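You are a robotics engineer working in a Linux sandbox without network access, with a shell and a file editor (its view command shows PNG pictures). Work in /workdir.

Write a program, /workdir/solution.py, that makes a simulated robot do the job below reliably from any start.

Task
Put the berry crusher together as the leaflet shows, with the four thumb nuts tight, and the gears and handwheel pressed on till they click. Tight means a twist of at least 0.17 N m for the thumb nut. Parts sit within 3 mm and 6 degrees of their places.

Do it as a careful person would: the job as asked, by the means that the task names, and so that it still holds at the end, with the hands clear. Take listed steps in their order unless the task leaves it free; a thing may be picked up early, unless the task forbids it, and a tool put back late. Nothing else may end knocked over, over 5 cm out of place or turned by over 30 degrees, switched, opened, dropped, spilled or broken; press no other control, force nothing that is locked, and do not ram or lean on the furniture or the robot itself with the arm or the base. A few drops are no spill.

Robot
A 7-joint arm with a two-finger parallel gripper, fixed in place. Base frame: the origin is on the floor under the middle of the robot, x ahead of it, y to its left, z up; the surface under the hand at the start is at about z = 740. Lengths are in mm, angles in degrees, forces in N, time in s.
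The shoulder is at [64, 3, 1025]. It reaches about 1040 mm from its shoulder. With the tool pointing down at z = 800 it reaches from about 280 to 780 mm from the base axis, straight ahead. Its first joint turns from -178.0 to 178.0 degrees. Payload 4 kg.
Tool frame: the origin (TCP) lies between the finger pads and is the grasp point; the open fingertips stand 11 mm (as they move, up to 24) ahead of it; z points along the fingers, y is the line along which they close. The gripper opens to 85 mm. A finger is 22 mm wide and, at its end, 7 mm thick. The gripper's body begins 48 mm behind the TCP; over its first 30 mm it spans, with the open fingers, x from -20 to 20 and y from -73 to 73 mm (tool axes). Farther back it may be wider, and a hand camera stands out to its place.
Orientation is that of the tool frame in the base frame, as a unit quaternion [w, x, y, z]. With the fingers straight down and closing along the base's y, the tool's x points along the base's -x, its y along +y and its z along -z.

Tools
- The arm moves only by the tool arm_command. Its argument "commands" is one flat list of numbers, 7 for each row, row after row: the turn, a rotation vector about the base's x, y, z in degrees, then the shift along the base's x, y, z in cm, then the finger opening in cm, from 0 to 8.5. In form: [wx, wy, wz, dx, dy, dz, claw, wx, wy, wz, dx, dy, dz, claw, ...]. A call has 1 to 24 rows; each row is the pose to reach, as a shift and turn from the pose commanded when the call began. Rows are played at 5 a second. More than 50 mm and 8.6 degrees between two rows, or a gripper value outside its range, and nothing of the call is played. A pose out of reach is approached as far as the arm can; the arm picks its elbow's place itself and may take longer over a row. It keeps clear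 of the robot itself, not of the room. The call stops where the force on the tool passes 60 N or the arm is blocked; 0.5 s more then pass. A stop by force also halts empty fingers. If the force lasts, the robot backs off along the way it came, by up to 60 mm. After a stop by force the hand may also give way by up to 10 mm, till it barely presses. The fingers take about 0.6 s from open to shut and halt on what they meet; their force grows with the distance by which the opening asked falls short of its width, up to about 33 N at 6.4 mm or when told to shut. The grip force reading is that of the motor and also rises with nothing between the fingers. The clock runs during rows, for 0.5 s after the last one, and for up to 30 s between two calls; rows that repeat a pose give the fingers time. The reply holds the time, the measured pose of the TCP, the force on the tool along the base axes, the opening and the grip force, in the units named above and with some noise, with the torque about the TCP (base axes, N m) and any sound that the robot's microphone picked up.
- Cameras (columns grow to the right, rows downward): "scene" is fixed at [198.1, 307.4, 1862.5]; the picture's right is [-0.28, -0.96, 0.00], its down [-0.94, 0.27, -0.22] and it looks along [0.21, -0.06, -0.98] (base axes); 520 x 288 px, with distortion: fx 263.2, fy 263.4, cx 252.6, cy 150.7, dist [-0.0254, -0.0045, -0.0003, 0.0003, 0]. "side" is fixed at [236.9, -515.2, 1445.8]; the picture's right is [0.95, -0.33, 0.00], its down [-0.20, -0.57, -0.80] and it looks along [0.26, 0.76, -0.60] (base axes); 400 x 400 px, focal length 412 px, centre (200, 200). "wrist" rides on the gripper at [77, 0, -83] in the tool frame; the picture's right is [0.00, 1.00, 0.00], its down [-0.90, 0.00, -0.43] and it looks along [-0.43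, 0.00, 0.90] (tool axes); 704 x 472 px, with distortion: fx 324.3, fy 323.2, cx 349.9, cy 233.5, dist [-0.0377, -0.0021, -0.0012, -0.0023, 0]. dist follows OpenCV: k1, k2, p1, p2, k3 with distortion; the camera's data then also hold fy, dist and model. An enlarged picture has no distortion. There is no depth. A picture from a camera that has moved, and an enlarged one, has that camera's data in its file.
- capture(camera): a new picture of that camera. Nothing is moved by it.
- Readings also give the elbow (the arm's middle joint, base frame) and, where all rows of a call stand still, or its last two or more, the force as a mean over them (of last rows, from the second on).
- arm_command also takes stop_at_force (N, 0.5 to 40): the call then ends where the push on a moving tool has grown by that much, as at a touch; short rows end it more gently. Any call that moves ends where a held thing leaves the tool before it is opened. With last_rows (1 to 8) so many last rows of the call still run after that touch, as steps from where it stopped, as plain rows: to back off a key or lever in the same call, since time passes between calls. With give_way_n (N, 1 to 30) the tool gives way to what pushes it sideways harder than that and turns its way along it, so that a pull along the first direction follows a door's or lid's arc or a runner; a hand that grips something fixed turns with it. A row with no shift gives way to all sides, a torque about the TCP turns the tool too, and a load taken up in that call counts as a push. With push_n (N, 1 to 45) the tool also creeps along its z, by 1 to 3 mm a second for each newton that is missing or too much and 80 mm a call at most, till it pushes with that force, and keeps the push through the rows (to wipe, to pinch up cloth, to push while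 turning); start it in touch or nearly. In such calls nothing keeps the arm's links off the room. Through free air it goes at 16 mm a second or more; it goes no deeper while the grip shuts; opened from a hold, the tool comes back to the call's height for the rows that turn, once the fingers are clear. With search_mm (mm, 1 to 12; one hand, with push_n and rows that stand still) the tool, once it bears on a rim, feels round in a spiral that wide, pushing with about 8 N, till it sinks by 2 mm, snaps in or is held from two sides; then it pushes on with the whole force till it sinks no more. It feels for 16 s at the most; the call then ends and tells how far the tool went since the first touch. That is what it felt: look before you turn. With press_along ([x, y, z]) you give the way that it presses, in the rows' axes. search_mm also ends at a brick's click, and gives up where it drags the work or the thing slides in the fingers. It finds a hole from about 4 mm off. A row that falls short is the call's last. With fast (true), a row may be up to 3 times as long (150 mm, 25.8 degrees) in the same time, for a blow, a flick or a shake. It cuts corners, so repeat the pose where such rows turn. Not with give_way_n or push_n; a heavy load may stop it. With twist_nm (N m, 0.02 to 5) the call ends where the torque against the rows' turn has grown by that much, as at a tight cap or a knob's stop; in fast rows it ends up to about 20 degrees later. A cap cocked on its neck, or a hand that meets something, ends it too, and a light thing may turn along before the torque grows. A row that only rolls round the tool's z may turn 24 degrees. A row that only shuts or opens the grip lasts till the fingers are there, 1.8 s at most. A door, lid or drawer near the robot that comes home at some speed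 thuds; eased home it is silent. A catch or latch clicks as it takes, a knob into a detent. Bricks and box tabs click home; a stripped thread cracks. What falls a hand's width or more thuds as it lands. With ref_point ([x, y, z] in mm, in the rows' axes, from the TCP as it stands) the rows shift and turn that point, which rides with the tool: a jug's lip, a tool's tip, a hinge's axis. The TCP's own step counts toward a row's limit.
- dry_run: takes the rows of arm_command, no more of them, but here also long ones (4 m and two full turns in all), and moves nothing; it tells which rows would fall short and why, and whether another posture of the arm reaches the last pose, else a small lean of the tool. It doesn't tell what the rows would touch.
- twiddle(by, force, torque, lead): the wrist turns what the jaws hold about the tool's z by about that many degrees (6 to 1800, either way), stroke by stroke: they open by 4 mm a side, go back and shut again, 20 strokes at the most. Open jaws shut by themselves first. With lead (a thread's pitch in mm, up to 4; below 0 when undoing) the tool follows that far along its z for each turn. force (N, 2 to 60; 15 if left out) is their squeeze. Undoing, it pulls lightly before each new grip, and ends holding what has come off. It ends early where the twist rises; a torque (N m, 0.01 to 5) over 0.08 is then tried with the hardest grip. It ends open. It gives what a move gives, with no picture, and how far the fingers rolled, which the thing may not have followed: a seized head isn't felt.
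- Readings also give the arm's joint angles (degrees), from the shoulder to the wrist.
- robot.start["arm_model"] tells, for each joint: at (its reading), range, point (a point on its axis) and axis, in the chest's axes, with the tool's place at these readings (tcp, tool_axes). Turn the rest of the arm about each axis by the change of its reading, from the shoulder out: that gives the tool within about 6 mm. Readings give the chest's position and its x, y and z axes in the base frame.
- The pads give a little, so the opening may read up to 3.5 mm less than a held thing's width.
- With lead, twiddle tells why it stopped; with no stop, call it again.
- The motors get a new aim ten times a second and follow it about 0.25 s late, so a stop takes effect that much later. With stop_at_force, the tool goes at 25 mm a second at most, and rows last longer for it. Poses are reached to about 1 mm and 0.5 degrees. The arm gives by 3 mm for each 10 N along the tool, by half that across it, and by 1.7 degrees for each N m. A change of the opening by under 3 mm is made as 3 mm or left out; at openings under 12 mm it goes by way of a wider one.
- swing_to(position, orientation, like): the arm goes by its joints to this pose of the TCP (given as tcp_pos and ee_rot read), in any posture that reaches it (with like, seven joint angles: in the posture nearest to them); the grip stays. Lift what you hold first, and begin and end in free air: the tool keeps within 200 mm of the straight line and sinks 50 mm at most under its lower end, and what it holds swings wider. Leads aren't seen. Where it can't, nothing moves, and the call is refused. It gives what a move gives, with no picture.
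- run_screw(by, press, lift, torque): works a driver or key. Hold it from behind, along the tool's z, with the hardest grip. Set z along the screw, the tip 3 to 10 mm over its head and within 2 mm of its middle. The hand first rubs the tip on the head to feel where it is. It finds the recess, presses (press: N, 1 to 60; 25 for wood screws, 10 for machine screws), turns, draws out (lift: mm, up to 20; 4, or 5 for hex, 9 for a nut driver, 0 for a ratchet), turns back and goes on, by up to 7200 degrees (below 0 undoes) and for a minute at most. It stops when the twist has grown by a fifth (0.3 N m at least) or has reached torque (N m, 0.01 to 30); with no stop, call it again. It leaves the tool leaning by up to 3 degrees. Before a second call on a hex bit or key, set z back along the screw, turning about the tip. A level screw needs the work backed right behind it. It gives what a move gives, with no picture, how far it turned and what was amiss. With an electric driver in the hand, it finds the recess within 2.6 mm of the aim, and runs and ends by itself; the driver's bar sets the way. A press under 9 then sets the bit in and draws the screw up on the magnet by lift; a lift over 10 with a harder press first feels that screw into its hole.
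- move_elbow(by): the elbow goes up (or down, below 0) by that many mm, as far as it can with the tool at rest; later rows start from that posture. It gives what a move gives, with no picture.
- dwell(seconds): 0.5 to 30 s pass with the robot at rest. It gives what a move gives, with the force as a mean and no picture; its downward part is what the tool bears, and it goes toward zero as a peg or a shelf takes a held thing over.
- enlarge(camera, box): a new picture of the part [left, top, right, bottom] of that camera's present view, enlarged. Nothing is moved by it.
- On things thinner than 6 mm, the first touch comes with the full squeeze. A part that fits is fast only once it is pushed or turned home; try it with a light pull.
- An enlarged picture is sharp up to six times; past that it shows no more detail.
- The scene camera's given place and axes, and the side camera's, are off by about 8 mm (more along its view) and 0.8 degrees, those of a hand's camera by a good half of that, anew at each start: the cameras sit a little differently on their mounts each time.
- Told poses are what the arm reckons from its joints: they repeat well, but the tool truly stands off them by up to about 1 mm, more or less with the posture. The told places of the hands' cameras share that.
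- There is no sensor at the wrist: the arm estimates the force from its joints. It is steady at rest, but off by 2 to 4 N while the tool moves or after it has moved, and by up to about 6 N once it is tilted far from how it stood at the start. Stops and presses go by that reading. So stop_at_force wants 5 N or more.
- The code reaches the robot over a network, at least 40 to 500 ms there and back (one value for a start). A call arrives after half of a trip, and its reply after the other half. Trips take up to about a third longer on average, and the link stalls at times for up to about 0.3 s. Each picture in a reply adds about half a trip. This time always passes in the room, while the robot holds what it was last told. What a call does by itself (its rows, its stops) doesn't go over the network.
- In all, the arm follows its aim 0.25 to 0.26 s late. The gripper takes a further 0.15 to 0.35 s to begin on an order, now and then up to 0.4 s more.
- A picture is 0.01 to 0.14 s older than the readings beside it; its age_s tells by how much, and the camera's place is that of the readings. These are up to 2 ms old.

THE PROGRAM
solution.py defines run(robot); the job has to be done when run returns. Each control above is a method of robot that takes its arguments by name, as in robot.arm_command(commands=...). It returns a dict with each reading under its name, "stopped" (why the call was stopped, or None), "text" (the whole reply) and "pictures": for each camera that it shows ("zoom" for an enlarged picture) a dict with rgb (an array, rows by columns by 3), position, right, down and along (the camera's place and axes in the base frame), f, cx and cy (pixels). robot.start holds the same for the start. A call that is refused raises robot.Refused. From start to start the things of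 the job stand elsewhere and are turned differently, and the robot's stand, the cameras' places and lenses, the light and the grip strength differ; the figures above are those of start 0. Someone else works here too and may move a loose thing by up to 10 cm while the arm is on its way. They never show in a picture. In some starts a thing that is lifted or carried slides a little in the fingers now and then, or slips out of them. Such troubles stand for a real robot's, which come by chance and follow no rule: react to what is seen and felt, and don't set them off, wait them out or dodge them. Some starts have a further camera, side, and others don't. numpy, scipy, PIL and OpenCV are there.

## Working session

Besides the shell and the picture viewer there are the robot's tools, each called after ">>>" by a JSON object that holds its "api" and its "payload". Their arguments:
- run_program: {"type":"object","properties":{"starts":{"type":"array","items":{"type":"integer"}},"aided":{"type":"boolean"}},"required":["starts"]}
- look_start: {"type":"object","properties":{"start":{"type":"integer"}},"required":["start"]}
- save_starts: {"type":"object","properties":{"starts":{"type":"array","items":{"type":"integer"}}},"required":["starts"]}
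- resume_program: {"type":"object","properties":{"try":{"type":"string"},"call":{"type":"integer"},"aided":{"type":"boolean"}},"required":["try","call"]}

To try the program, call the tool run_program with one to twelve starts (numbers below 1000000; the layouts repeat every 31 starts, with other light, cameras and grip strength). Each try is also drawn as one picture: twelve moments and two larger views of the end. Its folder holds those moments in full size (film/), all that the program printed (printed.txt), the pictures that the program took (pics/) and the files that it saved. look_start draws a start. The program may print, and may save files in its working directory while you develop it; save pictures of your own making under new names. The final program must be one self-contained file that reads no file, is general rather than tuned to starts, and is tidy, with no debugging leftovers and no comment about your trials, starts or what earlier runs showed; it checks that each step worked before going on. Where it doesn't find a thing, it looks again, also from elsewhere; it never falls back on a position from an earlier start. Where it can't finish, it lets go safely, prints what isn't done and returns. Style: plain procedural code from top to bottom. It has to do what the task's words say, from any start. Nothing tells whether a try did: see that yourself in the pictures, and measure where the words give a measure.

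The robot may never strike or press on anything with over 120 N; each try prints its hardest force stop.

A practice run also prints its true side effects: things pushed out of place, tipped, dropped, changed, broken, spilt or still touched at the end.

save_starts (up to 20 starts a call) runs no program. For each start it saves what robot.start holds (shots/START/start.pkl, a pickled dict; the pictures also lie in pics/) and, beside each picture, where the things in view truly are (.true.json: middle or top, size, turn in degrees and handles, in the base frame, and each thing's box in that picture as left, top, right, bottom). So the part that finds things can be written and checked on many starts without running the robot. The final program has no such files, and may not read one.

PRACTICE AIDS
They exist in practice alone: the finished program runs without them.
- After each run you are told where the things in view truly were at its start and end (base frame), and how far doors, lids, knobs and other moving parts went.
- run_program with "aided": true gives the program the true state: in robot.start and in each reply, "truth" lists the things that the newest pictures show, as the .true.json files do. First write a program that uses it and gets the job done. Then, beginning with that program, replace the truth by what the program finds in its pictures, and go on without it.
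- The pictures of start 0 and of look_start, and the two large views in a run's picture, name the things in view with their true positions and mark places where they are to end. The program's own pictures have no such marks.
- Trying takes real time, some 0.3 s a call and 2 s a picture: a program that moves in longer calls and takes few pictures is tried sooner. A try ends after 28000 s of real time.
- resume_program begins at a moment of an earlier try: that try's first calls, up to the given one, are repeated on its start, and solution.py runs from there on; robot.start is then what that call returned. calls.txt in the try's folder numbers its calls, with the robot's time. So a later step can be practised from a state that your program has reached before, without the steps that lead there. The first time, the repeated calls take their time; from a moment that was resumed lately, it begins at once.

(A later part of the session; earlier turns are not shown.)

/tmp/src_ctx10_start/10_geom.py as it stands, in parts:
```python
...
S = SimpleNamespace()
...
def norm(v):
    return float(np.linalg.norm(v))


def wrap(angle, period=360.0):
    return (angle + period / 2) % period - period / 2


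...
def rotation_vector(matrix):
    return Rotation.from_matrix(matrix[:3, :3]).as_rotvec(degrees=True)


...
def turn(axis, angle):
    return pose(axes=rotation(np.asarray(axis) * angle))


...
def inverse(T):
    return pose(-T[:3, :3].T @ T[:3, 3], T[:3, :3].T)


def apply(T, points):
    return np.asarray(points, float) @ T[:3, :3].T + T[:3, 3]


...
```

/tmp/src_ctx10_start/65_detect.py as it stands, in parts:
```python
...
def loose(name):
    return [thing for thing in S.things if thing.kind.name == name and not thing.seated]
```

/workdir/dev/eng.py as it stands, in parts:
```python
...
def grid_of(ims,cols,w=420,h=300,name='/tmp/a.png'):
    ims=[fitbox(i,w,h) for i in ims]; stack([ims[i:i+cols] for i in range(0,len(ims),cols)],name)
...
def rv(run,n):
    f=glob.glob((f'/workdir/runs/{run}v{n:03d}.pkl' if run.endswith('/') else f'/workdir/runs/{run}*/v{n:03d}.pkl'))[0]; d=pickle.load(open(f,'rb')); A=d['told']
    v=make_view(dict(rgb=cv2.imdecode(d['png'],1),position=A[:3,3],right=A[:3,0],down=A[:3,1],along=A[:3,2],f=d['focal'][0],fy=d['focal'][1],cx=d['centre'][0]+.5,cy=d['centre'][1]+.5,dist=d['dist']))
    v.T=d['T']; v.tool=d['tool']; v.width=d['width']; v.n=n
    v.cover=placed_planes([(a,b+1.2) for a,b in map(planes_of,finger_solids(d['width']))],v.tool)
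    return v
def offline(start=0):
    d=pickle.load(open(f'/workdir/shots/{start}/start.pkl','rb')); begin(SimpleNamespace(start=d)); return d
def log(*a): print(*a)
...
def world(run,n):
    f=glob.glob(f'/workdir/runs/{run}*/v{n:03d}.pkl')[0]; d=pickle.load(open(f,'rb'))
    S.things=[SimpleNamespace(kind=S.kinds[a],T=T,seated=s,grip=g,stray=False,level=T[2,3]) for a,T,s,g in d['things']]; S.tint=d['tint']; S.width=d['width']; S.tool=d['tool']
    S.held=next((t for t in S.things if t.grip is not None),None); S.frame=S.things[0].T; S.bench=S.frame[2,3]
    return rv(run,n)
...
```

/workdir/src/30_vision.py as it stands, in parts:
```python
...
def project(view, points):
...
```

```bash
cd /workdir && awk '/view 89 /,/view 100 /' runs/025_start103/log.txt | cut -c1-260 | grep -v "view " | head -60; grep -n "^hopper\|^guard" runs/025_start103/log.txt; awk '/checkpoint s18/,0' runs/025_start103/log.txt | grep -v "view \|frame" | cut -c1-200 | head -120
```

```text
  grip [-0.3, -0.0, 0.0] [-0.0, 0.0, -0.3] 0.92
  frame [0.06, -0.03, -0.19] -0.03 0.79
  lined [0.48, -0.19, 44.85] [-0.09, -0.17, 0.34]
  grip [-0.4, -0.1, -0.1] [-0.1, 0.1, -0.1] 0.87
  LOWERED [0.07, -0.43, 0.3] 0.32 up 22.81
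  frame [0.05, 0.02, -0.09] -0.04 0.73
  SEAT guard [-1.44, -0.97, -1.59] [0.0, 0.76, -0.19] 1.0
== checkpoint s8 call 269 t 427.4 j [59.0, 43.0, 23.0, 70.0, -17.0, 70.0, -81.0]
PLAN guard 0 25.8 0.0 [-0.0, -0.0, -1.0] [[-0.0, -0.0, -1.0], [-0.0, -47.8, 132.79]]
  refit [0.69, -0.57, -0.16] -0.1 z -0.16 met 0.97
  refit [0.08, -0.21, -0.0] -0.09 z -0.17 met 0.89
   >> 276 arm_command stopped in row 6: the force on the tool changed by as much as was asked; the commanded pose now lies on the row's line, as far along as the tool got
TROUBLE the fingers met something on their way to the guard 25.9 [-403.01, -21.23, 65.64] [80.0, 62.0, -13.0, 50.0, 12.0, 69.0, 38.0]
   there? hopper 0.1
FOUND guard [-403.84, -21.36, 23.95] [0.0, -0.0, 1.0] 0.93 ev 71.27
   box hopper [(92, 0.88, [-468.0, 82.0, 44.0], [-0.0, 0.0, 1.0]), (92, 0.88, [-468.0, 82.0, 44.0], [-0.0, 0.0, 1.0]), (27, 0.64, [-473.0, 74.0, 45.0], [0.0, -0.0, 1.0])]
FOUND hopper [-467.63, 82.22, 44.0] [0.0, 0.0, 1.0] 0.88 ev 92.28
PLAN guard -16 14.8 2.24 [-0.0, -0.0, -1.0] [[-0.28, 0.0, -0.96], [4.56, -47.8, 134.9]]
  refit [0.27, -0.72, -0.17] -0.2 z -0.17 met 1.0
  refit [-0.02, 0.01, -0.05] -0.04 z -0.22 met 0.92
  refit [-0.01, -0.15, 0.01] -0.05 z -0.21 met 0.88
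  closed 6.0 off [0.49, 0.14, -0.47]
27:hopper [-426.0, 114.0, 0.0] 63 0.7 False
28:hopper [-444.0, 108.0, 0.0] 63 0.47 True
31:guard [-410.0, -67.0, 4.0] 129 0.86 False
32:guard [-404.0, -22.0, 4.0] 129 0.75 False
33:guard [382.0, 161.0, 4.0] 122 0.47 False
34:guard [405.0, 164.0, 4.0] 117 0.37 False
35:guard [317.0, 171.0, 4.0] 122 0.26 False
== checkpoint s18 call 576 t 1645.3 j [-11.0, 73.0, -22.0, 61.0, -36.0, 92.0, -15.0]
PLAN hopper -16 23 0.64 [-0.0, -0.0, -1.0] [[0.28, -0.0, -0.96], [-3.69, -64.7, 207.86]]
  refit [-1.41, -1.31, -0.67] 0.05 z -0.67 met 0.46
  refit [-0.49, -2.19, 0.14] 0.02 z 0.14 met 0.98
  refit [-0.12, -0.14, -0.07] -0.0 z 0.07 met 0.99
  closed 2.9 off [0.63, -0.16, -0.01]
  grip [-0.2, 0.1, 0.1] [0.1, 0.1, -0.2] 1.0
  grip [-0.4, -0.1, -0.1] [-0.3, -0.1, 0.2] 0.88
  grip [-0.7, -0.1, -0.1] [-0.3, -0.2, 0.1] 0.87
  grip [-0.6, -0.1, -0.2] [-0.4, -0.3, -0.1] 0.83
  lined [0.01, -0.88, 28.34] [-0.33, -0.01, 0.24]
   >> 599 arm_command stopped in row 12: the force on the tool changed by as much as was asked; the commanded pose now lies on the row's line, as far along as the tool got
  grip [-0.5, -0.2, -0.1] [-0.1, -0.1, -0.0] 0.97
  CAUGHT [0.07, 0.93, 4.92] 0.79 up -0.08
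  grip [-0.2, -0.4, -0.1] [-0.3, 0.1, -0.1] 0.95
  grip [-0.3, 0.1, 0.0] [-0.4, 0.1, -0.1] 0.92
    moved 0.72 [np.float64(0.9233104146466866)]
  grip [-0.4, -0.8, -0.6] [-0.5, 0.1, -0.1] 0.92
  lined [0.12, -0.01, 29.29] [-0.43, -0.34, 0.13]
   >> 610 arm_command stopped in row 12: the force on the tool changed by as much as was asked; the commanded pose now lies on the row's line, as far along as the tool got
  grip [0.3, 0.6, 0.1] [0.1, 0.4, 0.1] 0.9
  CAUGHT [1.23, 0.38, 4.21] 0.94 up -0.03
    moved 0.79 [np.float64(0.9692177141200534)]
  grip [-0.0, 0.7, 0.3] [0.0, 0.8, -0.0] 0.97
  grip [0.0, -0.1, -0.2] [0.1, 0.0, 0.1] 0.92
  grip [0.0, -0.3, -0.1] [-0.0, 0.1, 0.1] 0.96
  lined [0.8, -0.36, 29.65] [-0.2, -0.49, -0.01]
   >> 621 arm_command stopped in row 11: the force on the tool changed by as much as was asked; the commanded pose now lies on the row's line, as far along as the tool got
  grip [-0.2, -0.0, -0.0] [0.2, 0.1, -0.1] 0.98
  CAUGHT [0.3, -0.14, 3.67] 0.95 up -0.02
  grip [-0.0, 0.1, 0.0] [-0.0, 0.2, 0.0] 0.95
  grip [0.0, -0.1, 0.1] [-0.2, 0.3, -0.1] 0.92
  grip [-0.0, -0.3, -0.0] [-0.2, 0.2, -0.0] 0.96
  lined [0.46, 0.32, 28.82] [0.2, -0.19, 0.0]
  grip [0.0, -0.0, 0.1] [0.1, 0.1, 0.1] 0.98
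  CAUGHT [-0.06, 1.67, 3.59] 1.18 up -0.05
  grip [0.2, -0.2, 0.1] [-0.1, 0.3, 0.0] 0.91
  grip [-0.1, -0.1, 0.1] [-0.1, 0.3, -0.0] 0.93
  grip [0.1, -0.2, 0.1] [-0.3, 0.4, -0.0] 0.91
  lined [0.21, 0.35, 28.82] [0.12, -0.34, 0.02]
   >> 643 arm_command stopped in row 11: the force on the tool changed by as much as was asked; the commanded pose now lies on the row's line, as far along as the tool got
  grip [0.0, 0.0, 0.1] [-0.1, 0.3, -0.0] 0.97
  CAUGHT [-0.46, 0.82, 4.02] 0.72 up -0.04
  grip [0.2, -0.3, 0.1] [-0.2, 0.4, -0.0] 0.92
  grip [0.3, -0.4, 0.2] [-0.2, 0.4, -0.1] 0.94
  grip [0.3, -0.3, 0.1] [-0.2, 0.3, -0.1] 0.91
  lined [0.33, -0.13, 28.37] [-0.16, -0.09, -0.14]
   >> 654 arm_command stopped in row 12: the force on the tool changed by as much as was asked; the commanded pose now lies on the row's line, as far along as the tool got
  grip [-0.1, -0.1, 0.1] [-0.1, 0.2, 0.1] 0.93
  CAUGHT [0.05, -0.02, 3.51] 0.19 up -0.1
  grip [-0.1, -0.1, 0.1] [-0.2, 0.3, -0.1] 0.94
  grip [-0.1, 0.0, 0.2] [-0.2, 0.3, -0.1] 0.95
  grip [0.2, 0.1, 0.1] [-0.2, 0.4, -0.1] 0.94
  lined [0.46, 0.45, 28.71] [0.11, -0.25, -0.21]
   >> 665 arm_command stopped in row 12: the force on the tool changed by as much as was asked; the commanded pose now lies on the row's line, as far along as the tool got
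  grip [0.2, 0.1, 0.1] [-0.0, 0.4, -0.1] 0.97
  CAUGHT [0.66, 0.03, 3.53] 0.39 up -0.04
  grip [-0.1, -0.3, 0.1] [-0.3, 0.3, 0.1] 0.9
  grip [-0.0, -0.0, 0.1] [-0.2, 0.3, -0.0] 0.95
  grip [0.1, 0.1, 0.1] [-0.3, 0.3, -0.0] 0.93
  lined [-0.11, 0.57, 29.23] [0.47, -0.04, 0.26]
  grip [0.2, 0.2, 0.1] [0.2, 0.3, 0.1] 0.98
  CAUGHT [0.16, 2.27, 3.89] 1.46 up -0.0
  grip [0.1, -0.3, 0.2] [-0.2, 0.4, -0.1] 0.92
  grip [0.1, 0.1, 0.1] [-0.2, 0.3, -0.1] 0.95
  grip [-0.0, 0.1, 0.1] [-0.2, 0.3, -0.1] 0.95
  lined [-0.1, 0.71, 29.26] [0.19, 0.01, 0.13]
  grip [0.4, 0.1, 0.1] [0.1, 0.4, -0.0] 0.97
  CAUGHT [0.77, 2.44, 4.06] 1.12 up -0.05
  grip [0.2, -0.1, 0.2] [-0.2, 0.4, 0.0] 0.93
  grip [0.2, -0.2, 0.2] [-0.2, 0.4, 0.0] 0.9
  grip [0.1, -0.1, 0.2] [-0.3, 0.4, -0.0] 0.91
  lined [-0.19, 0.87, 29.13] [0.23, -0.18, 0.1]
  grip [0.2, -0.1, 0.2] [0.1, 0.4, -0.0] 0.98
  CAUGHT [0.35, 0.83, 3.8] 0.79 up -0.12
TROUBLE the hopper does not go in 2.9 [-5.47, -63.67, 249.94] [68.0, 25.0, 15.0, 87.0, 9.0, 70.0, -102.0]
  grip [0.5, 0.1, 0.2] [-0.1, 0.4, -0.1] 0.93
  refit [1.12, -0.32, 0.33] -0.31 z 0.33 met 0.96
PLAN hopper 0 23 0.0 [-0.0, -0.0, -1.0] [[-0.0, -0.0, -1.0], [0.0, 64.7, 205.74]]
  refit [0.34, -0.04, -0.24] -0.06 z 0.09 met 0.89
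  refit [-0.07, 0.07, 0.1] 0.04 z 0.2 met 0.88
  refit [-0.01, -0.02, -0.02] 0.0 z 0.18 met 0.86
  closed 2.9 off [0.0, 0.13, 0.92]
  grip [-0.1, -0.3, 0.1] [0.0, 0.2, -0.2] 0.87
    moved 0.87 [np.float64(0.974767264352274)]
  grip [-0.2, -0.2, 1.3] [0.2, -0.0, -0.2] 0.97
  grip [-0.2, -0.3, 0.1] [0.1, 0.0, 0.0] 0.99
  grip [-0.1, -0.3, 0.0] [0.0, -0.0, -0.0] 0.99
  lined [-0.07, -0.44, 30.06] [0.06, 0.22, -0.06]
    moved 0.88 [np.float64(0.9429966701229358)]
  grip [-0.1, -0.2, -1.2] [-0.1, 0.6, 0.1] 0.94
  CAUGHT [-0.05, 0.25, 5.26] 0.69 up -0.15
  grip [-0.1, -0.1, -0.0] [-0.0, -0.0, -0.1] 0.86
    moved 0.88 [np.float64(0.9146987419039038)]
  grip [0.2, 0.2, 1.2] [0.0, 0.2, -0.1] 0.91
  grip [0.0, -0.1, -0.0] [0.1, 0.1, 0.0] 0.92
  lined [-0.09, -0.59, 29.54] [-0.0, -0.17, -0.11]
  grip [-0.2, -0.1, -0.0] [-0.0, 0.7, 0.1] 0.93
  LOWERED [-0.07, -0.32, 0.3] 0.43 up -0.08
  SEAT hopper [0.15, 0.3, -0.54] [-0.59, -0.03, -0.1] 0.83
== checkpoint s19 call 746 t 1882.5 j [51.0, 42.0, 10.0, 55.0, -8.0, 84.0, -88.0]
END None rss 315
```

```bash
cd /workdir && for d in runs/02[2-5]*; do echo -n "$(basename $d): "; awk '/^PLAN hopper/{on=1} on' $d/log.txt | grep "CAUGHT\|LOWERED\|SEAT hopper" | sed 's/up .*//; s/  */ /g' | tr '\n' '|' | cut -c1-230; echo; done; grep "SEAT.*gear\|SEAT wheel\|SEAT bar\|SEAT.*roller" runs/025_start103/log.txt; grep -n "view 20[0-9]\|CAUGHT" runs/025_start103/log.txt | head -20
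```

```text
022_start0:  CAUGHT [-0.18, -0.28, 3.84] 0.44 | CAUGHT [0.19, -0.15, 3.58] 0.57 | LOWERED [-0.47, -1.87, 0.01] 0.7 | SEAT hopper [-1.35, 1.07, -0.44] [0.22, -0.47, -0.29] 0.84|

022_start32:  CAUGHT [1.83, 1.2, 5.61] 1.53 | CAUGHT [3.36, 1.78, 4.87] 3.36 | LOWERED [0.69, 0.36, 1.54] 0.78 | SEAT hopper [1.43, 0.33, 0.32] [0.13, -0.68, 0.2] 0.79|

022_start33:  LOWERED [0.79, 0.63, 0.03] 0.67 | SEAT hopper [0.03, -0.5, 0.33] [-0.12, -0.02, -0.06] 0.76|

022_start34:  LOWERED [0.68, -0.38, 0.63] 0.41 | SEAT hopper [0.78, -0.27, -0.25] [-0.23, -0.59, -0.06] 0.92|

022_start36:  LOWERED [-0.31, 0.42, 0.55] 0.3 | SEAT hopper [-0.92, 0.49, -0.25] [0.19, 0.39, 0.13] 0.72|

022_start37: 
022_start40:  CAUGHT [0.72, -1.21, 3.38] 0.92 | CAUGHT [0.28, -1.54, 3.4] 0.67 | CAUGHT [-0.18, -0.23, 3.71] 0.35 | CAUGHT [0.05, -0.51, 3.02] 0.44 | CAUGHT [-0.39, 0.96, 5.02] 0.14 | CAUGHT [-0.35, 0.33, 3.3] 0.25 | LOWERED [0.51, -1.93, 0.43

022_start42: 
022_start43: 
022_start8:  LOWERED [-0.19, -0.8, 0.23] 0.19 | SEAT hopper [0.19, -0.6, -0.15] [-0.59, -0.13, -0.06] 0.85|

023_start62: 
023_start63: 
023_start64: 
023_start65: 
023_start66: 
023_start67: 
023_start68: 
023_start69: 
023_start70: 
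023_start71: 
024_start72: 
024_start73: 
024_start74: 
024_start75: 
024_start76: 
024_start77: 
024_start93: 
024_start94:  LOWERED [0.4, -0.11, 2.28] 0.42 | SEAT hopper [-1.1, 0.15, -0.85] [0.13, 0.77, -0.0] 0.88|

024_start95: 
024_start96:  CAUGHT [1.12, 0.09, 5.36] 0.27 | CAUGHT [-0.18, 0.41, 6.63] 0.4 | CAUGHT [0.04, -0.01, 6.23] 0.02 | CAUGHT [1.08, 0.12, 5.21] 0.25 | CAUGHT [0.15, -0.04, 5.65] 0.16 | LOWERED [-0.77, 1.05, 0.06] 0.38 | SEAT hopper [-1.54, 0.77, -

025_start100:  LOWERED [-0.37, 1.43, -0.11] 0.69 | SEAT hopper [-0.59, 1.26, -0.64] [0.43, 0.62, 0.01] 0.81|

025_start101:  LOWERED [-0.12, 0.26, 0.99] 0.46 | SEAT hopper [0.95, 0.18, -0.41] [-0.23, -0.92, -0.11] 0.86|

025_start102:  CAUGHT [-0.38, 0.12, 3.19] 0.04 | CAUGHT [0.38, -0.06, 3.27] 0.36 | CAUGHT [-0.18, 0.26, 3.68] 0.13 | CAUGHT [-0.2, -0.13, 3.72] 0.29 | LOWERED [0.47, 0.49, -1.19] 0.01 | SEAT hopper [-0.3, 0.78, -1.24] [0.25, 0.75, -0.11] 0.9|

025_start103:  CAUGHT [0.07, 0.93, 4.92] 0.79 | CAUGHT [1.23, 0.38, 4.21] 0.94 | CAUGHT [0.3, -0.14, 3.67] 0.95 | CAUGHT [-0.06, 1.67, 3.59] 1.18 | CAUGHT [-0.46, 0.82, 4.02] 0.72 | CAUGHT [0.05, -0.02, 3.51] 0.19 | CAUGHT [0.66, 0.03, 3.53] 0.

025_start104:  CAUGHT [-1.4, 0.03, 5.34] 0.63 | CAUGHT [-0.64, 0.19, 6.37] 0.23 | CAUGHT [-1.35, 0.42, 5.34] 0.56 | CAUGHT [-1.79, -0.08, 5.39] 0.45 | LOWERED [-0.01, -0.02, -0.06] 0.07 | SEAT hopper [-0.34, -0.88, -0.94] [-0.4, -0.84, 0.02] 0.

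025_start97:  LOWERED [0.2, -0.47, 0.9] 0.53 | SEAT hopper [-0.05, 0.15, -0.09] [-0.08, -0.06, 0.09] 0.83|

025_start98:  CAUGHT [-1.95, 1.3, 4.24] 3.09 | LOWERED [-0.53, 0.93, 0.52] 0.41 | SEAT hopper [-0.42, 0.82, 0.05] [0.15, 0.35, 0.18] 0.8|

025_start99:  CAUGHT [-0.11, 1.11, 5.53] 0.47 | CAUGHT [0.49, -0.15, 4.76] 0.56 | CAUGHT [-0.35, 0.52, 4.5] 0.14 | CAUGHT [-0.64, 0.82, 4.8] 0.16 | LOWERED [-0.19, 0.22, -0.9] 0.26 | SEAT hopper [-1.03, -1.03, -1.6] [0.21, -0.18, -0.1] 0.66|

  SEAT blue roller [-0.64, 0.1, -1.15] [-0.19, 0.53, 0.07] 0.66
  SEAT red roller [-0.04, -0.03, -0.19] [-0.24, -0.07, -0.16] 0.57
  SEAT bar [0.34, -1.04, 0.58] [-1.01, -0.17, 0.19] 0.94
  SEAT bar [0.24, -0.39, -0.43] [0.68, 0.02, 0.38] 0.88
  SEAT blue gear [-0.49, -0.22, -0.87] [-0.4, -0.41, 0.22] 0.99
  SEAT red gear [0.28, -0.09, -0.46] [-0.36, -0.37, -0.03] 0.93
  SEAT wheel [-0.34, -0.64, -0.27] [0.19, -0.1, -0.18] 0.81
622:  CAUGHT [0.07, 0.93, 4.92] 0.79 up -0.08
637:  CAUGHT [1.23, 0.38, 4.21] 0.94 up -0.03
642:   view 200 call 615
645:   view 201 call 620
650:   view 202 call 622
652:  CAUGHT [0.3, -0.14, 3.67] 0.95 up -0.02
653:   view 203 call 624
656:   view 204 call 626
659:   view 205 call 631
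663:   view 206 call 633
665:  CAUGHT [-0.06, 1.67, 3.59] 1.18 up -0.05
666:   view 207 call 635
669:   view 208 call 637
672:   view 209 call 642
679:  CAUGHT [-0.46, 0.82, 4.02] 0.72 up -0.04
693:  CAUGHT [0.05, -0.02, 3.51] 0.19 up -0.1
707:  CAUGHT [0.66, 0.03, 3.53] 0.39 up -0.04
720:  CAUGHT [0.16, 2.27, 3.89] 1.46 up -0.0
733:  CAUGHT [0.77, 2.44, 4.06] 1.12 up -0.05
746:  CAUGHT [0.35, 0.83, 3.8] 0.79 up -0.12
```

```bash
cd /workdir && for r in 104 102 99; do echo $r; awk '/^PLAN hopper/{on=1} on' runs/025_start$r/log.txt | grep -B3 "CAUGHT\|LOWERED\|PLAN\|lined" | grep "view\|CAUGHT\|LOWERED\|PLAN\|lined\|>>" | cut -c1-110| awk '/view/{v=$2;next}{print v,$0}'; done
```

```text
104
 PLAN hopper -16 23 0.64 [-0.0, -0.0, -1.0] [[0.0, 0.28, -0.96], [-71.7, -3.69, 207.86]]
193   lined [0.09, -0.23, 29.01] [-0.17, -0.07, -0.02]
193    >> 599 arm_command stopped in row 12: the force on the tool changed by as much as was asked; the commanded 
194   CAUGHT [-1.4, 0.03, 5.34] 0.63 up -0.0
197   lined [1.36, 0.11, 29.61] [-0.24, 0.51, -0.08]
198   lined [0.04, 0.4, 29.21] [-0.04, 0.16, -0.06]
198    >> 615 arm_command stopped in row 12: the force on the tool changed by as much as was asked; the commanded 
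199   CAUGHT [-0.64, 0.19, 6.37] 0.23 up 0.02
202   lined [0.37, 1.13, 29.01] [-0.32, -0.02, -0.04]
203   lined [-0.18, 0.67, 28.97] [-0.45, -0.04, -0.03]
203    >> 635 arm_command stopped in row 11: the force on the tool changed by as much as was asked; the commanded 
204   CAUGHT [-1.35, 0.42, 5.34] 0.56 up -0.02
207   lined [0.28, 0.04, 29.0] [-0.06, 0.0, 0.01]
207    >> 646 arm_command stopped in row 12: the force on the tool changed by as much as was asked; the commanded 
208   CAUGHT [-1.79, -0.08, 5.39] 0.45 up -0.01
211   lined [-1.16, 0.63, 28.62] [-0.27, -0.52, 0.11]
212   lined [0.55, 0.16, 30.04] [-0.16, 0.56, 0.02]
213   LOWERED [-0.01, -0.02, -0.06] 0.07 up 0.01
102
 PLAN hopper 0 23 0.0 [-0.0, -0.0, -1.0] [[0.0, -0.0, -1.0], [-71.7, 0.0, 205.74]]
213   lined [-0.24, -0.44, 29.13] [0.02, -0.05, -0.21]
213    >> 669 arm_command stopped in row 11: the force on the tool changed by as much as was asked; the commanded 
214   CAUGHT [-0.38, 0.12, 3.19] 0.04 up 0.12
217   lined [0.28, -0.07, 28.57] [0.09, -0.19, -0.21]
218   CAUGHT [0.38, -0.06, 3.27] 0.36 up 0.15
221   lined [0.73, 0.1, 29.05] [0.15, -0.21, -0.23]
222   CAUGHT [-0.18, 0.26, 3.68] 0.13 up 0.07
225   lined [0.03, -0.58, 28.83] [-0.11, -0.07, -0.2]
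225    >> 702 arm_command stopped in row 11: the force on the tool changed by as much as was asked; the commanded 
226   CAUGHT [-0.2, -0.13, 3.72] 0.29 up 0.05
229   lined [-0.11, 0.22, 29.33] [-0.09, 0.06, -0.15]
230   LOWERED [0.47, 0.49, -1.19] 0.01 up 0.16
99
 PLAN hopper -55 23 2.2 [-0.0, -0.0, -1.0] [[0.0, 0.82, -0.57], [-71.7, -13.75, 204.63]]
240   lined [-0.32, 0.2, 28.06] [0.19, -0.29, 0.62]
240    >> 744 arm_command stopped in row 11: the force on the tool changed by as much as was asked; the commanded 
241   CAUGHT [-0.11, 1.11, 5.53] 0.47 up 0.0
244   lined [0.31, 0.02, 29.32] [0.16, 0.08, -0.27]
245   CAUGHT [0.49, -0.15, 4.76] 0.56 up 0.0
248   lined [0.4, 0.57, 29.07] [-0.34, -0.24, 0.09]
248    >> 766 arm_command stopped in row 12: the force on the tool changed by as much as was asked; the commanded 
249   CAUGHT [-0.35, 0.52, 4.5] 0.14 up 0.0
252   lined [-0.47, 0.44, 29.0] [-0.1, -0.24, 0.08]
252    >> 777 arm_command stopped in row 12: the force on the tool changed by as much as was asked; the commanded 
253   CAUGHT [-0.64, 0.82, 4.8] 0.16 up 0.0
256   lined [-0.67, 0.89, 28.48] [-0.2, -0.21, 0.06]
257   LOWERED [-0.19, 0.22, -0.9] 0.26 up 0.0
```

```bash
cd /workdir && cat > /tmp/h.py <<'E'
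exec(open('dev/eng.py').read())
ims=[]
for run,ns in (('025_start104',(199,213)),('025_start102',(222,230))):
    for n in ns:
        im=cv2.imread(f'runs/{run}/s{n:03d}.jpg'); ims.append(im)
grid_of(ims,2,900,604)
E
python3 /tmp/h.py
```

```text
(no output)
```

View /tmp/a.png

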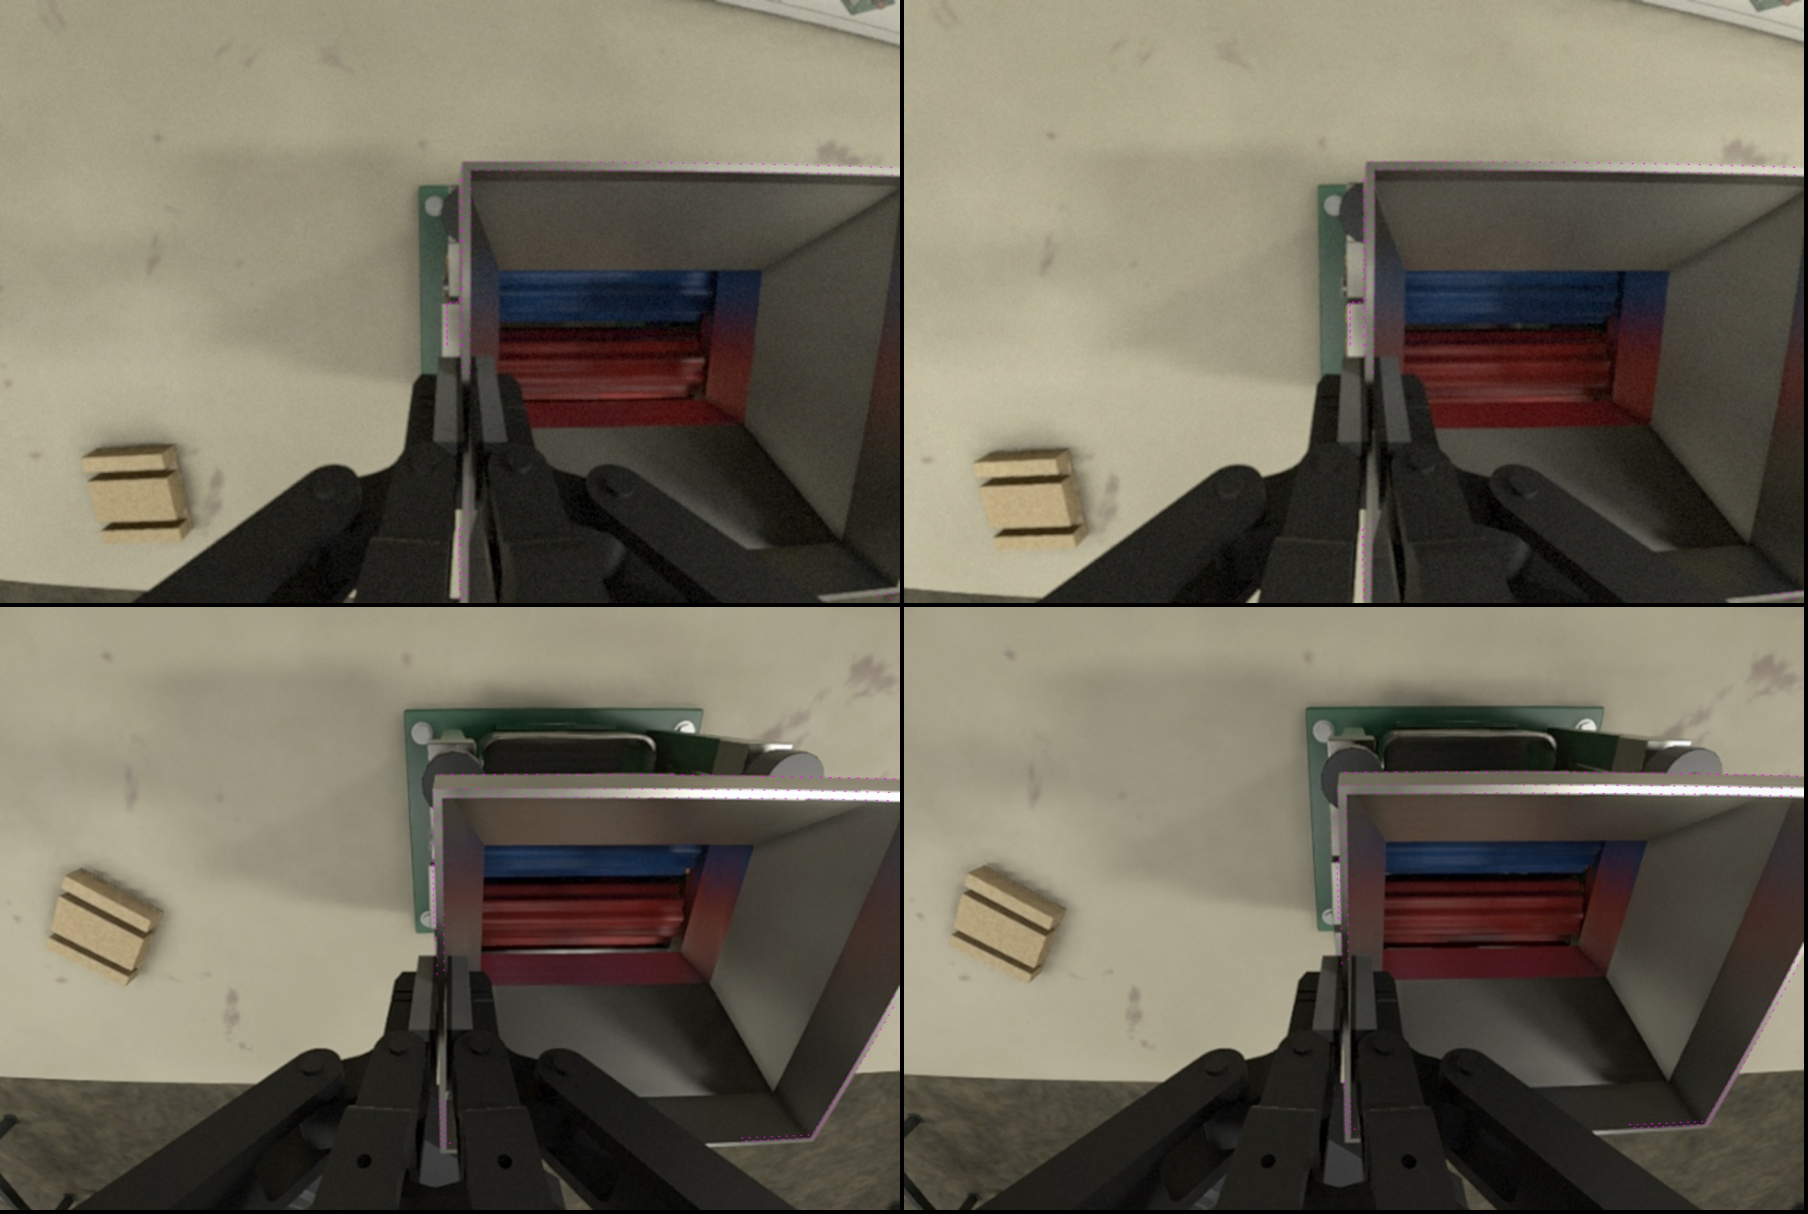

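```bash
cd /workdir && cat > /tmp/h.py <<'E'
exec(open('dev/eng.py').read()); import re
offline(0)
for run in sys.argv[1:]:
    L=open(f'runs/{run}/log.txt').read().split('\n'); i0=next(i for i,l in enumerate(L) if l.startswith('PLAN hopper')); v=0; fr=''
    print(run,L[i0][:90]); print([l.strip() for l in L if re.search('SEAT (bar|blue)',l)])
    for l in L[i0:]:
        l=l.strip()
        if l.startswith('view'): v=int(l.split()[1])
        if l.startswith('frame'): fr=l
        if l.startswith(('CAUGHT','LOWERED')):
            vw=world(run,v); H=inverse(S.frame)@vw.tool@S.held.grip
            print('  ',l[:40].ljust(40),'| hopper in S.frame',H[:3,3]-(0,0,113),'rot',wrap(rotation_vector(H),180).round(1) if abs(H[0,0]-1)<.1 else rotation_vector(H@turn(Z,180)).round(1),fr)
        if l.startswith('SEAT'): print('  ',l,fr)
E
python3 /tmp/h.py 025_start104 025_start102 025_start99 025_start103 024_start96 022_start40 022_start0
```

```text
025_start104 PLAN hopper -16 23 0.64 [-0.0, -0.0, -1.0] [[0.0, 0.28, -0.96], [-71.7, -3.69, 207.86]]
['SEAT blue roller [0.52, -0.68, -0.99] [0.25, 0.45, -0.16] 0.37', 'SEAT bar [0.29, -0.3, -0.03] [1.08, -0.27, -0.3] 0.84', 'SEAT bar [-0.37, 0.24, 0.28] [-1.56, 0.06, -0.19] 0.83', 'SEAT blue gear [-0.27, -0.21, -0.08] [-0.45, -0.16, 0.11] 0.96']
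   CAUGHT [-1.4, 0.03, 5.34] 0.63 up -0.0   | hopper in S.frame [-0.08  0.36  5.91] rot [ 0.2  0.1 -0.1] frame [0.26, 0.17, -0.0] -0.04 0.94
   CAUGHT [-0.64, 0.19, 6.37] 0.23 up 0.02  | hopper in S.frame [-0.02  0.99  6.6 ] rot [ 0.1 -0.3 -0.2] frame [0.21, 0.29, 0.02] -0.05 0.96
   CAUGHT [-1.35, 0.42, 5.34] 0.56 up -0.02 | hopper in S.frame [-0.17  2.11  5.68] rot [ 0.3  0.1 -0.1] frame [0.3, 0.01, -0.02] -0.03 0.94
   CAUGHT [-1.79, -0.08, 5.39] 0.45 up -0.0 | hopper in S.frame [-0.22 -1.47  6.  ] rot [ 0.3 -0.1 -0.1] frame [0.36, 0.17, -0.01] -0.04 0.91
   LOWERED [-0.01, -0.02, -0.06] 0.07 up 0. | hopper in S.frame [2.35 0.57 0.4 ] rot [ 0.2 -0.4 -0.1] frame [0.1, 0.17, 0.01] -0.08 0.96
   SEAT hopper [-0.34, -0.88, -0.94] [-0.4, -0.84, 0.02] 0.92 frame [0.27, 0.27, -0.04] 0.0 0.15
025_start102 PLAN hopper 0 23 0.0 [-0.0, -0.0, -1.0] [[0.0, -0.0, -1.0], [-71.7, 0.0, 205.74]]
['SEAT blue roller [-0.75, -0.25, -1.85] [-0.23, 0.7, 0.16] 0.61', 'SEAT bar [-0.61, -0.04, -0.0] [0.31, 0.02, 0.09] 0.97', 'SEAT bar [0.17, 0.04, 0.13] [0.27, 0.1, 0.3] 0.93', 'SEAT blue gear [0.2, -0.06, -0.49] [0.04, 0.66, 0.32] 0.94']
   CAUGHT [-0.38, 0.12, 3.19] 0.04 up 0.12  | hopper in S.frame [-0.61  0.2   3.35] rot [ 0.  -0.  -0.2] frame [-0.51, 0.21, 0.12] 0.03 0.67
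   CAUGHT [0.38, -0.06, 3.27] 0.36 up 0.15  | hopper in S.frame [-0.61  0.25  3.31] rot [ 0.2 -0.3 -0.2] frame [-0.78, 0.2, 0.15] 0.02 0.7
   CAUGHT [-0.18, 0.26, 3.68] 0.13 up 0.07  | hopper in S.frame [-0.39  1.96  3.16] rot [ 0.1 -0.3 -0.3] frame [-0.52, 0.26, 0.07] 0.03 0.77
   CAUGHT [-0.2, -0.13, 3.72] 0.29 up 0.05  | hopper in S.frame [-0.79 -1.72  3.71] rot [-0.2 -0.2 -0.2] frame [-0.56, 0.25, 0.05] -0.0 0.66
   LOWERED [0.47, 0.49, -1.19] 0.01 up 0.16 | hopper in S.frame [ 0.93  0.77 -1.11] rot [-0.1  0.1 -0.1] frame [-0.69, 0.41, 0.16] 0.01 0.73
   SEAT hopper [-0.3, 0.78, -1.24] [0.25, 0.75, -0.11] 0.9 frame [-0.51, 0.23, 0.11] -0.0 0.62
025_start99 PLAN hopper -55 23 2.2 [-0.0, -0.0, -1.0] [[0.0, 0.82, -0.57], [-71.7, -13.75, 204.63]]
['SEAT blue roller [-0.25, 0.21, -1.35] [-0.14, 0.87, -0.04] 0.48', 'SEAT bar [1.06, -0.3, -0.87] [-0.14, 0.03, -0.06] 0.93', 'SEAT bar [-0.27, -0.41, -0.54] [-0.01, 0.15, -0.02] 0.83', 'SEAT blue gear [-0.06, -0.4, 0.57] [-0.89, -0.07, -1.31] 0.82']
   CAUGHT [-0.11, 1.11, 5.53] 0.47 up 0.0   | hopper in S.frame [-0.34  1.22  5.23] rot [ 0.4 -0.1  0.2] frame [0.0, 0.0, 0.0] 0.0 0.0
   CAUGHT [0.49, -0.15, 4.76] 0.56 up 0.0   | hopper in S.frame [ 0.01 -0.13  4.78] rot [-0.3 -0.1 -0.3] frame [0.0, 0.0, 0.0] 0.0 0.0
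   CAUGHT [-0.35, 0.52, 4.5] 0.14 up 0.0    | hopper in S.frame [-0.22  2.87  4.53] rot [0.4 0.1 0. ] frame [0.0, 0.0, 0.0] 0.0 0.0
   CAUGHT [-0.64, 0.82, 4.8] 0.16 up 0.0    | hopper in S.frame [-0.49 -1.03  4.63] rot [0.1 0.1 0. ] frame [0.0, 0.0, 0.0] 0.0 0.0
   LOWERED [-0.19, 0.22, -0.9] 0.26 up 0.0  | hopper in S.frame [ 1.33  0.64 -0.88] rot [0.4 0.2 0.1] frame [0.0, 0.0, 0.0] 0.0 0.0
   SEAT hopper [-1.03, -1.03, -1.6] [0.21, -0.18, -0.1] 0.66 frame [0.34, -0.51, -0.15] 0.03 0.51
025_start103 PLAN hopper -16 23 0.64 [-0.0, -0.0, -1.0] [[0.28, -0.0, -0.96], [-3.69, -64.7, 207.86]]
['SEAT blue roller [-0.64, 0.1, -1.15] [-0.19, 0.53, 0.07] 0.66', 'SEAT bar [0.34, -1.04, 0.58] [-1.01, -0.17, 0.19] 0.94', 'SEAT bar [0.24, -0.39, -0.43] [0.68, 0.02, 0.38] 0.88', 'SEAT blue gear [-0.49, -0.22, -0.87] [-0.4, -0.41, 0.22] 0.99']
   CAUGHT [0.07, 0.93, 4.92] 0.79 up -0.08  | hopper in S.frame [-0.52 -0.06  4.57] rot [ 0.3 -0.3  0.2] frame [-0.17, -0.48, -0.08] 0.05 0.84
   CAUGHT [1.23, 0.38, 4.21] 0.94 up -0.03  | hopper in S.frame [0.22 0.55 4.01] rot [ 0.  -0.5  0.1] frame [-0.03, -0.2, -0.03] 0.05 0.79
   CAUGHT [0.3, -0.14, 3.67] 0.95 up -0.02  | hopper in S.frame [0.53 0.92 3.57] rot [-0.1 -1.  -0.1] frame [-0.21, -0.6, -0.02] 0.05 0.84
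   CAUGHT [-0.06, 1.67, 3.59] 1.18 up -0.05 | hopper in S.frame [-0.38 -0.59  3.34] rot [ 0.8 -0.6 -0. ] frame [-0.33, -0.5, -0.05] 0.06 0.91
   CAUGHT [-0.46, 0.82, 4.02] 0.72 up -0.04 | hopper in S.frame [1.21 0.39 3.88] rot [ 0.6 -0.2 -0.1] frame [-0.05, -0.4, -0.04] 0.04 0.91
   CAUGHT [0.05, -0.02, 3.51] 0.19 up -0.1  | hopper in S.frame [-1.3  -0.57  3.23] rot [-0.  -0.2  0. ] frame [-0.14, -0.39, -0.1] 0.04 0.88
   CAUGHT [0.66, 0.03, 3.53] 0.39 up -0.04  | hopper in S.frame [2.05 0.61 3.26] rot [ 0.  -0.3 -0.2] frame [-0.23, -0.7, -0.04] 0.06 0.9
   CAUGHT [0.16, 2.27, 3.89] 1.46 up -0.0   | hopper in S.frame [-1.67 -0.35  3.33] rot [ 1.  -0.3  0.3] frame [-0.13, -0.58, -0.0] 0.1 0.9
   CAUGHT [0.77, 2.44, 4.06] 1.12 up -0.05  | hopper in S.frame [ 1.42 -0.48  3.55] rot [ 0.7 -0.1  0.2] frame [-0.31, -0.79, -0.05] 0.07 0.9
   CAUGHT [0.35, 0.83, 3.8] 0.79 up -0.12   | hopper in S.frame [-1.23  1.43  3.21] rot [ 0.4 -0.2  0.1] frame [-0.04, -0.52, -0.12] 0.1 0.9
   CAUGHT [-0.05, 0.25, 5.26] 0.69 up -0.15 | hopper in S.frame [-0.25  1.25  3.75] rot [-0.1 -0.1  0. ] frame [0.47, 0.76, -0.15] -0.04 1.0
   LOWERED [-0.07, -0.32, 0.3] 0.43 up -0.0 | hopper in S.frame [-0.04  0.32  0.09] rot [-0.   0.2 -0.1] frame [0.6, 0.45, -0.08] -0.05 1.0
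   SEAT hopper [0.15, 0.3, -0.54] [-0.59, -0.03, -0.1] 0.83 frame [0.37, 0.2, 0.08] 0.03 0.3
024_start96 PLAN hopper 0 23 0.0 [-0.0, -0.0, -1.0] [[-0.0, -0.0, -1.0], [0.0, 64.7, 205.74]]
['SEAT blue roller [-0.23, 0.01, -1.42] [0.2, 0.41, 0.01] 0.59', 'SEAT bar [-0.09, 1.14, 0.01] [0.53, -0.09, -0.07] 0.85', 'SEAT bar [0.11, 0.88, 0.46] [0.57, -0.12, 0.1] 0.92', 'SEAT blue gear [0.36, -0.24, -0.81] [-0.73, -0.12, 0.25] 0.96']
   CAUGHT [1.12, 0.09, 5.36] 0.27 up 0.08   | hopper in S.frame [1.4  0.48 5.99] rot [ 0.1 -0.  -0.2] frame [0.5, 0.46, 0.08] 0.07 0.81
   CAUGHT [-0.18, 0.41, 6.63] 0.4 up 0.02   | hopper in S.frame [0.3  0.39 6.47] rot [0.2 0.3 0.4] frame [0.58, 0.38, 0.02] 0.03 0.81
   CAUGHT [0.04, -0.01, 6.23] 0.02 up 0.08  | hopper in S.frame [0.69 2.15 6.4 ] rot [0.1 0.  0.2] frame [0.43, 0.38, 0.08] 0.02 0.76
   CAUGHT [1.08, 0.12, 5.21] 0.25 up 0.08   | hopper in S.frame [ 1.16 -1.46  4.99] rot [0.1 0.  0.2] frame [0.27, 0.43, 0.08] 0.06 0.72
   CAUGHT [0.15, -0.04, 5.65] 0.16 up 0.1   | hopper in S.frame [ 2.3  -0.23  6.04] rot [-0.1 -0.   0.2] frame [0.52, 0.28, 0.1] 0.08 0.71
   LOWERED [-0.77, 1.05, 0.06] 0.38 up -0.0 | hopper in S.frame [-2.18  0.76 -0.12] rot [0.1 0.2 0.2] frame [0.39, 0.46, -0.0] 0.09 0.74
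   SEAT hopper [-1.54, 0.77, -1.53] [0.25, -0.36, 0.16] 0.89 frame [0.57, 0.41, -0.01] 0.05 0.65
022_start40 PLAN hopper 0 23 0.0 [-0.0, -0.0, -1.0] [[0.0, -0.0, -1.0], [-71.7, 0.0, 205.74]]
['SEAT blue roller [-0.41, 0.37, -1.26] [-0.12, 0.77, -0.11] 0.53', 'SEAT bar [-0.63, -0.11, -0.69] [0.0, 0.14, -0.11] 0.85', 'SEAT bar [0.04, -0.4, -0.1] [0.13, 0.06, 0.14] 0.9', 'SEAT blue gear [-0.07, 0.69, -0.62] [0.29, -0.52, -4.35] 0.96']
   CAUGHT [0.72, -1.21, 3.38] 0.92 up 0.15  | hopper in S.frame [ 0.05 -1.11  3.25] rot [-0.6 -0.3 -0.3] frame [-0.61, 0.01, 0.15] -0.06 0.72
   CAUGHT [0.28, -1.54, 3.4] 0.67 up 0.01   | hopper in S.frame [-0.49 -0.9   3.24] rot [-0.5 -0.2 -0.3] frame [-0.43, 0.25, 0.01] -0.02 0.68
   CAUGHT [-0.18, -0.23, 3.71] 0.35 up 0.01 | hopper in S.frame [ 0.18 -0.4   3.46] rot [-0.1 -0.2 -0.4] frame [-0.45, -0.07, 0.01] -0.08 0.72
   CAUGHT [0.05, -0.51, 3.02] 0.44 up 0.1   | hopper in S.frame [-1.33 -0.31  3.3 ] rot [-0.3 -0.3 -0.4] frame [-0.52, 0.07, 0.1] -0.08 0.7
   CAUGHT [-0.39, 0.96, 5.02] 0.14 up 0.17  | hopper in S.frame [-0.05  1.42  3.27] rot [-0.2 -0.2  0.1] frame [-0.39, 0.08, 0.17] -0.03 0.81
   CAUGHT [-0.35, 0.33, 3.3] 0.25 up 0.13   | hopper in S.frame [-1.28 -1.07  3.37] rot [-0.2  0.1  0.1] frame [-0.49, -0.06, 0.13] -0.09 0.71
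   LOWERED [0.51, -1.93, 0.43] 0.47 up 0.12 | hopper in S.frame [ 1.41 -0.73  0.55] rot [-0.4 -0.3 -0.2] frame [-0.43, -0.13, 0.12] -0.06 0.82
   SEAT hopper [0.6, 0.52, -0.78] [0.23, 0.66, -0.48] 0.89 frame [-0.48, 0.07, 0.06] -0.08 0.62
022_start0 PLAN hopper 0 23 0.0 [-0.0, -0.0, -1.0] [[0.0, -0.0, -1.0], [-71.7, 0.0, 205.74]]
['SEAT blue roller [0.4, -0.94, -0.89] [0.01, 0.54, 0.16] 0.61', 'SEAT bar [-0.51, -0.37, -0.81] [0.01, -0.25, -0.21] 0.83', 'SEAT bar [0.67, -0.21, 0.64] [-0.04, 0.24, 0.09] 0.84', 'SEAT blue gear [-0.41, -0.29, -0.83] [-0.59, 0.1, 0.23] 0.97']
   CAUGHT [-0.18, -0.28, 3.84] 0.44 up -0.0 | hopper in S.frame [-0.74 -0.35  3.43] rot [-0.1 -0.2 -0.1] frame [-0.35, 0.06, -0.02] -0.05 0.68
   CAUGHT [0.19, -0.15, 3.58] 0.57 up 0.03  | hopper in S.frame [-0.83 -0.16  3.21] rot [-0.2 -0.2 -0. ] frame [-0.48, 0.13, 0.03] -0.03 0.71
   LOWERED [-0.47, -1.87, 0.01] 0.7 up 0.03 | hopper in S.frame [ 0.24 -1.51  0.16] rot [-0.4 -0.1 -0.2] frame [-0.61, 0.14, 0.03] -0.02 0.67
   SEAT hopper [-1.35, 1.07, -0.44] [0.22, -0.47, -0.29] 0.84 frame [-0.58, 0.1, -0.03] -0.04 0.62
```

```bash
cd /workdir && grep -n "PLAN bar\|SEAT bar\|PLAN hopper\|SEAT wheel\|SEAT blue gear" -A2 runs/025_start102/log.txt | grep "view\|PLAN\|SEAT" | cut -c1-80 | head -20; cat > /tmp/h.py <<'E'
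exec(open('dev/eng.py').read()); import re
offline(0); ims=[]
def crop(run,n,P,r=45,s=6):
    v=rv(run,n); p=project(v,np.array([P]))[0]; sc=v.focal[0]/norm(P-v.T[:3,3]); R=int(r*sc)
    a=np.maximum(p.astype(int)-R,0); b=p.astype(int)+R
    im=(255*(v.rgb[a[1]:b[1],a[0]:b[0],::-1]/255.)**0.7).astype(np.uint8)
    return im if im.size else np.zeros((9,9,3),np.uint8)
for run in ('025_start102','025_start104','025_start100','025_start97'):
    L=open(f'runs/{run}/log.txt').read().split('\n'); v=0; marks={}
    for l in L:
        if l.strip().startswith('view'): v=int(l.split()[1])
        if l.startswith('PLAN bar'): marks['bar']=v+2
        if l.startswith('PLAN hopper'): marks['hop']=v+1
        if 'SEAT bar' in l: marks['seat']=v
    world(run,marks['bar']); th=min(loose('bar'),key=lambda t:norm(t.T[:3,3]-S.tool[:3,3])); ims.append(crop(run,marks['bar'],th.T[:3,3]+16*Z))
    world(run,marks['seat']); ims.append(crop(run,marks['seat'],apply(S.frame,(68,0,113))))
    world(run,marks['hop']); th=loose('hopper')[0]; P=min((apply(th.T,(a*67,0,3)) for a in (-1,1)),key=lambda P:norm(P-S.tool[:3,3])); ims.append(crop(run,marks['hop'],P,60))
grid_of(ims,3,520,400)
E
python3 /tmp/h.py
```

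```text
356:PLAN bar 0 35.6 0.0 [-0.0, -0.0, -1.0] [[0.0, -0.0, -1.0], [-68.0, -0.0, 133
357-   view 118 call 353
381:  SEAT bar [-0.61, -0.04, -0.0] [0.31, 0.02, 0.09] 0.97
383:PLAN bar 0 35.6 0.0 [-0.0, -0.0, -1.0] [[0.0, -0.0, -1.0], [68.0, 0.0, 133.5
384-   view 127 call 380
408:  SEAT bar [0.17, 0.04, 0.13] [0.27, 0.1, 0.3] 0.93
410-PLAN nut 0 41.1 0.0 [-0.0, -0.0, -1.0] [[0.0, -0.0, -1.0], [-68.0, 58.0, 146
583:  SEAT blue gear [0.2, -0.06, -0.49] [0.04, 0.66, 0.32] 0.94
585-PLAN red gear -22 40 0.88 [-0.0, -0.0, -1.0] [[-0.93, 0.32, -0.19], [119.45,
656:  SEAT wheel [-0.37, -0.1, 0.79] [-0.23, 0.15, 0.3] 0.7
658:PLAN hopper 0 23 0.0 [-0.0, -0.0, -1.0] [[0.0, -0.0, -1.0], [-71.7, 0.0, 205
659-   view 207 call 651
```

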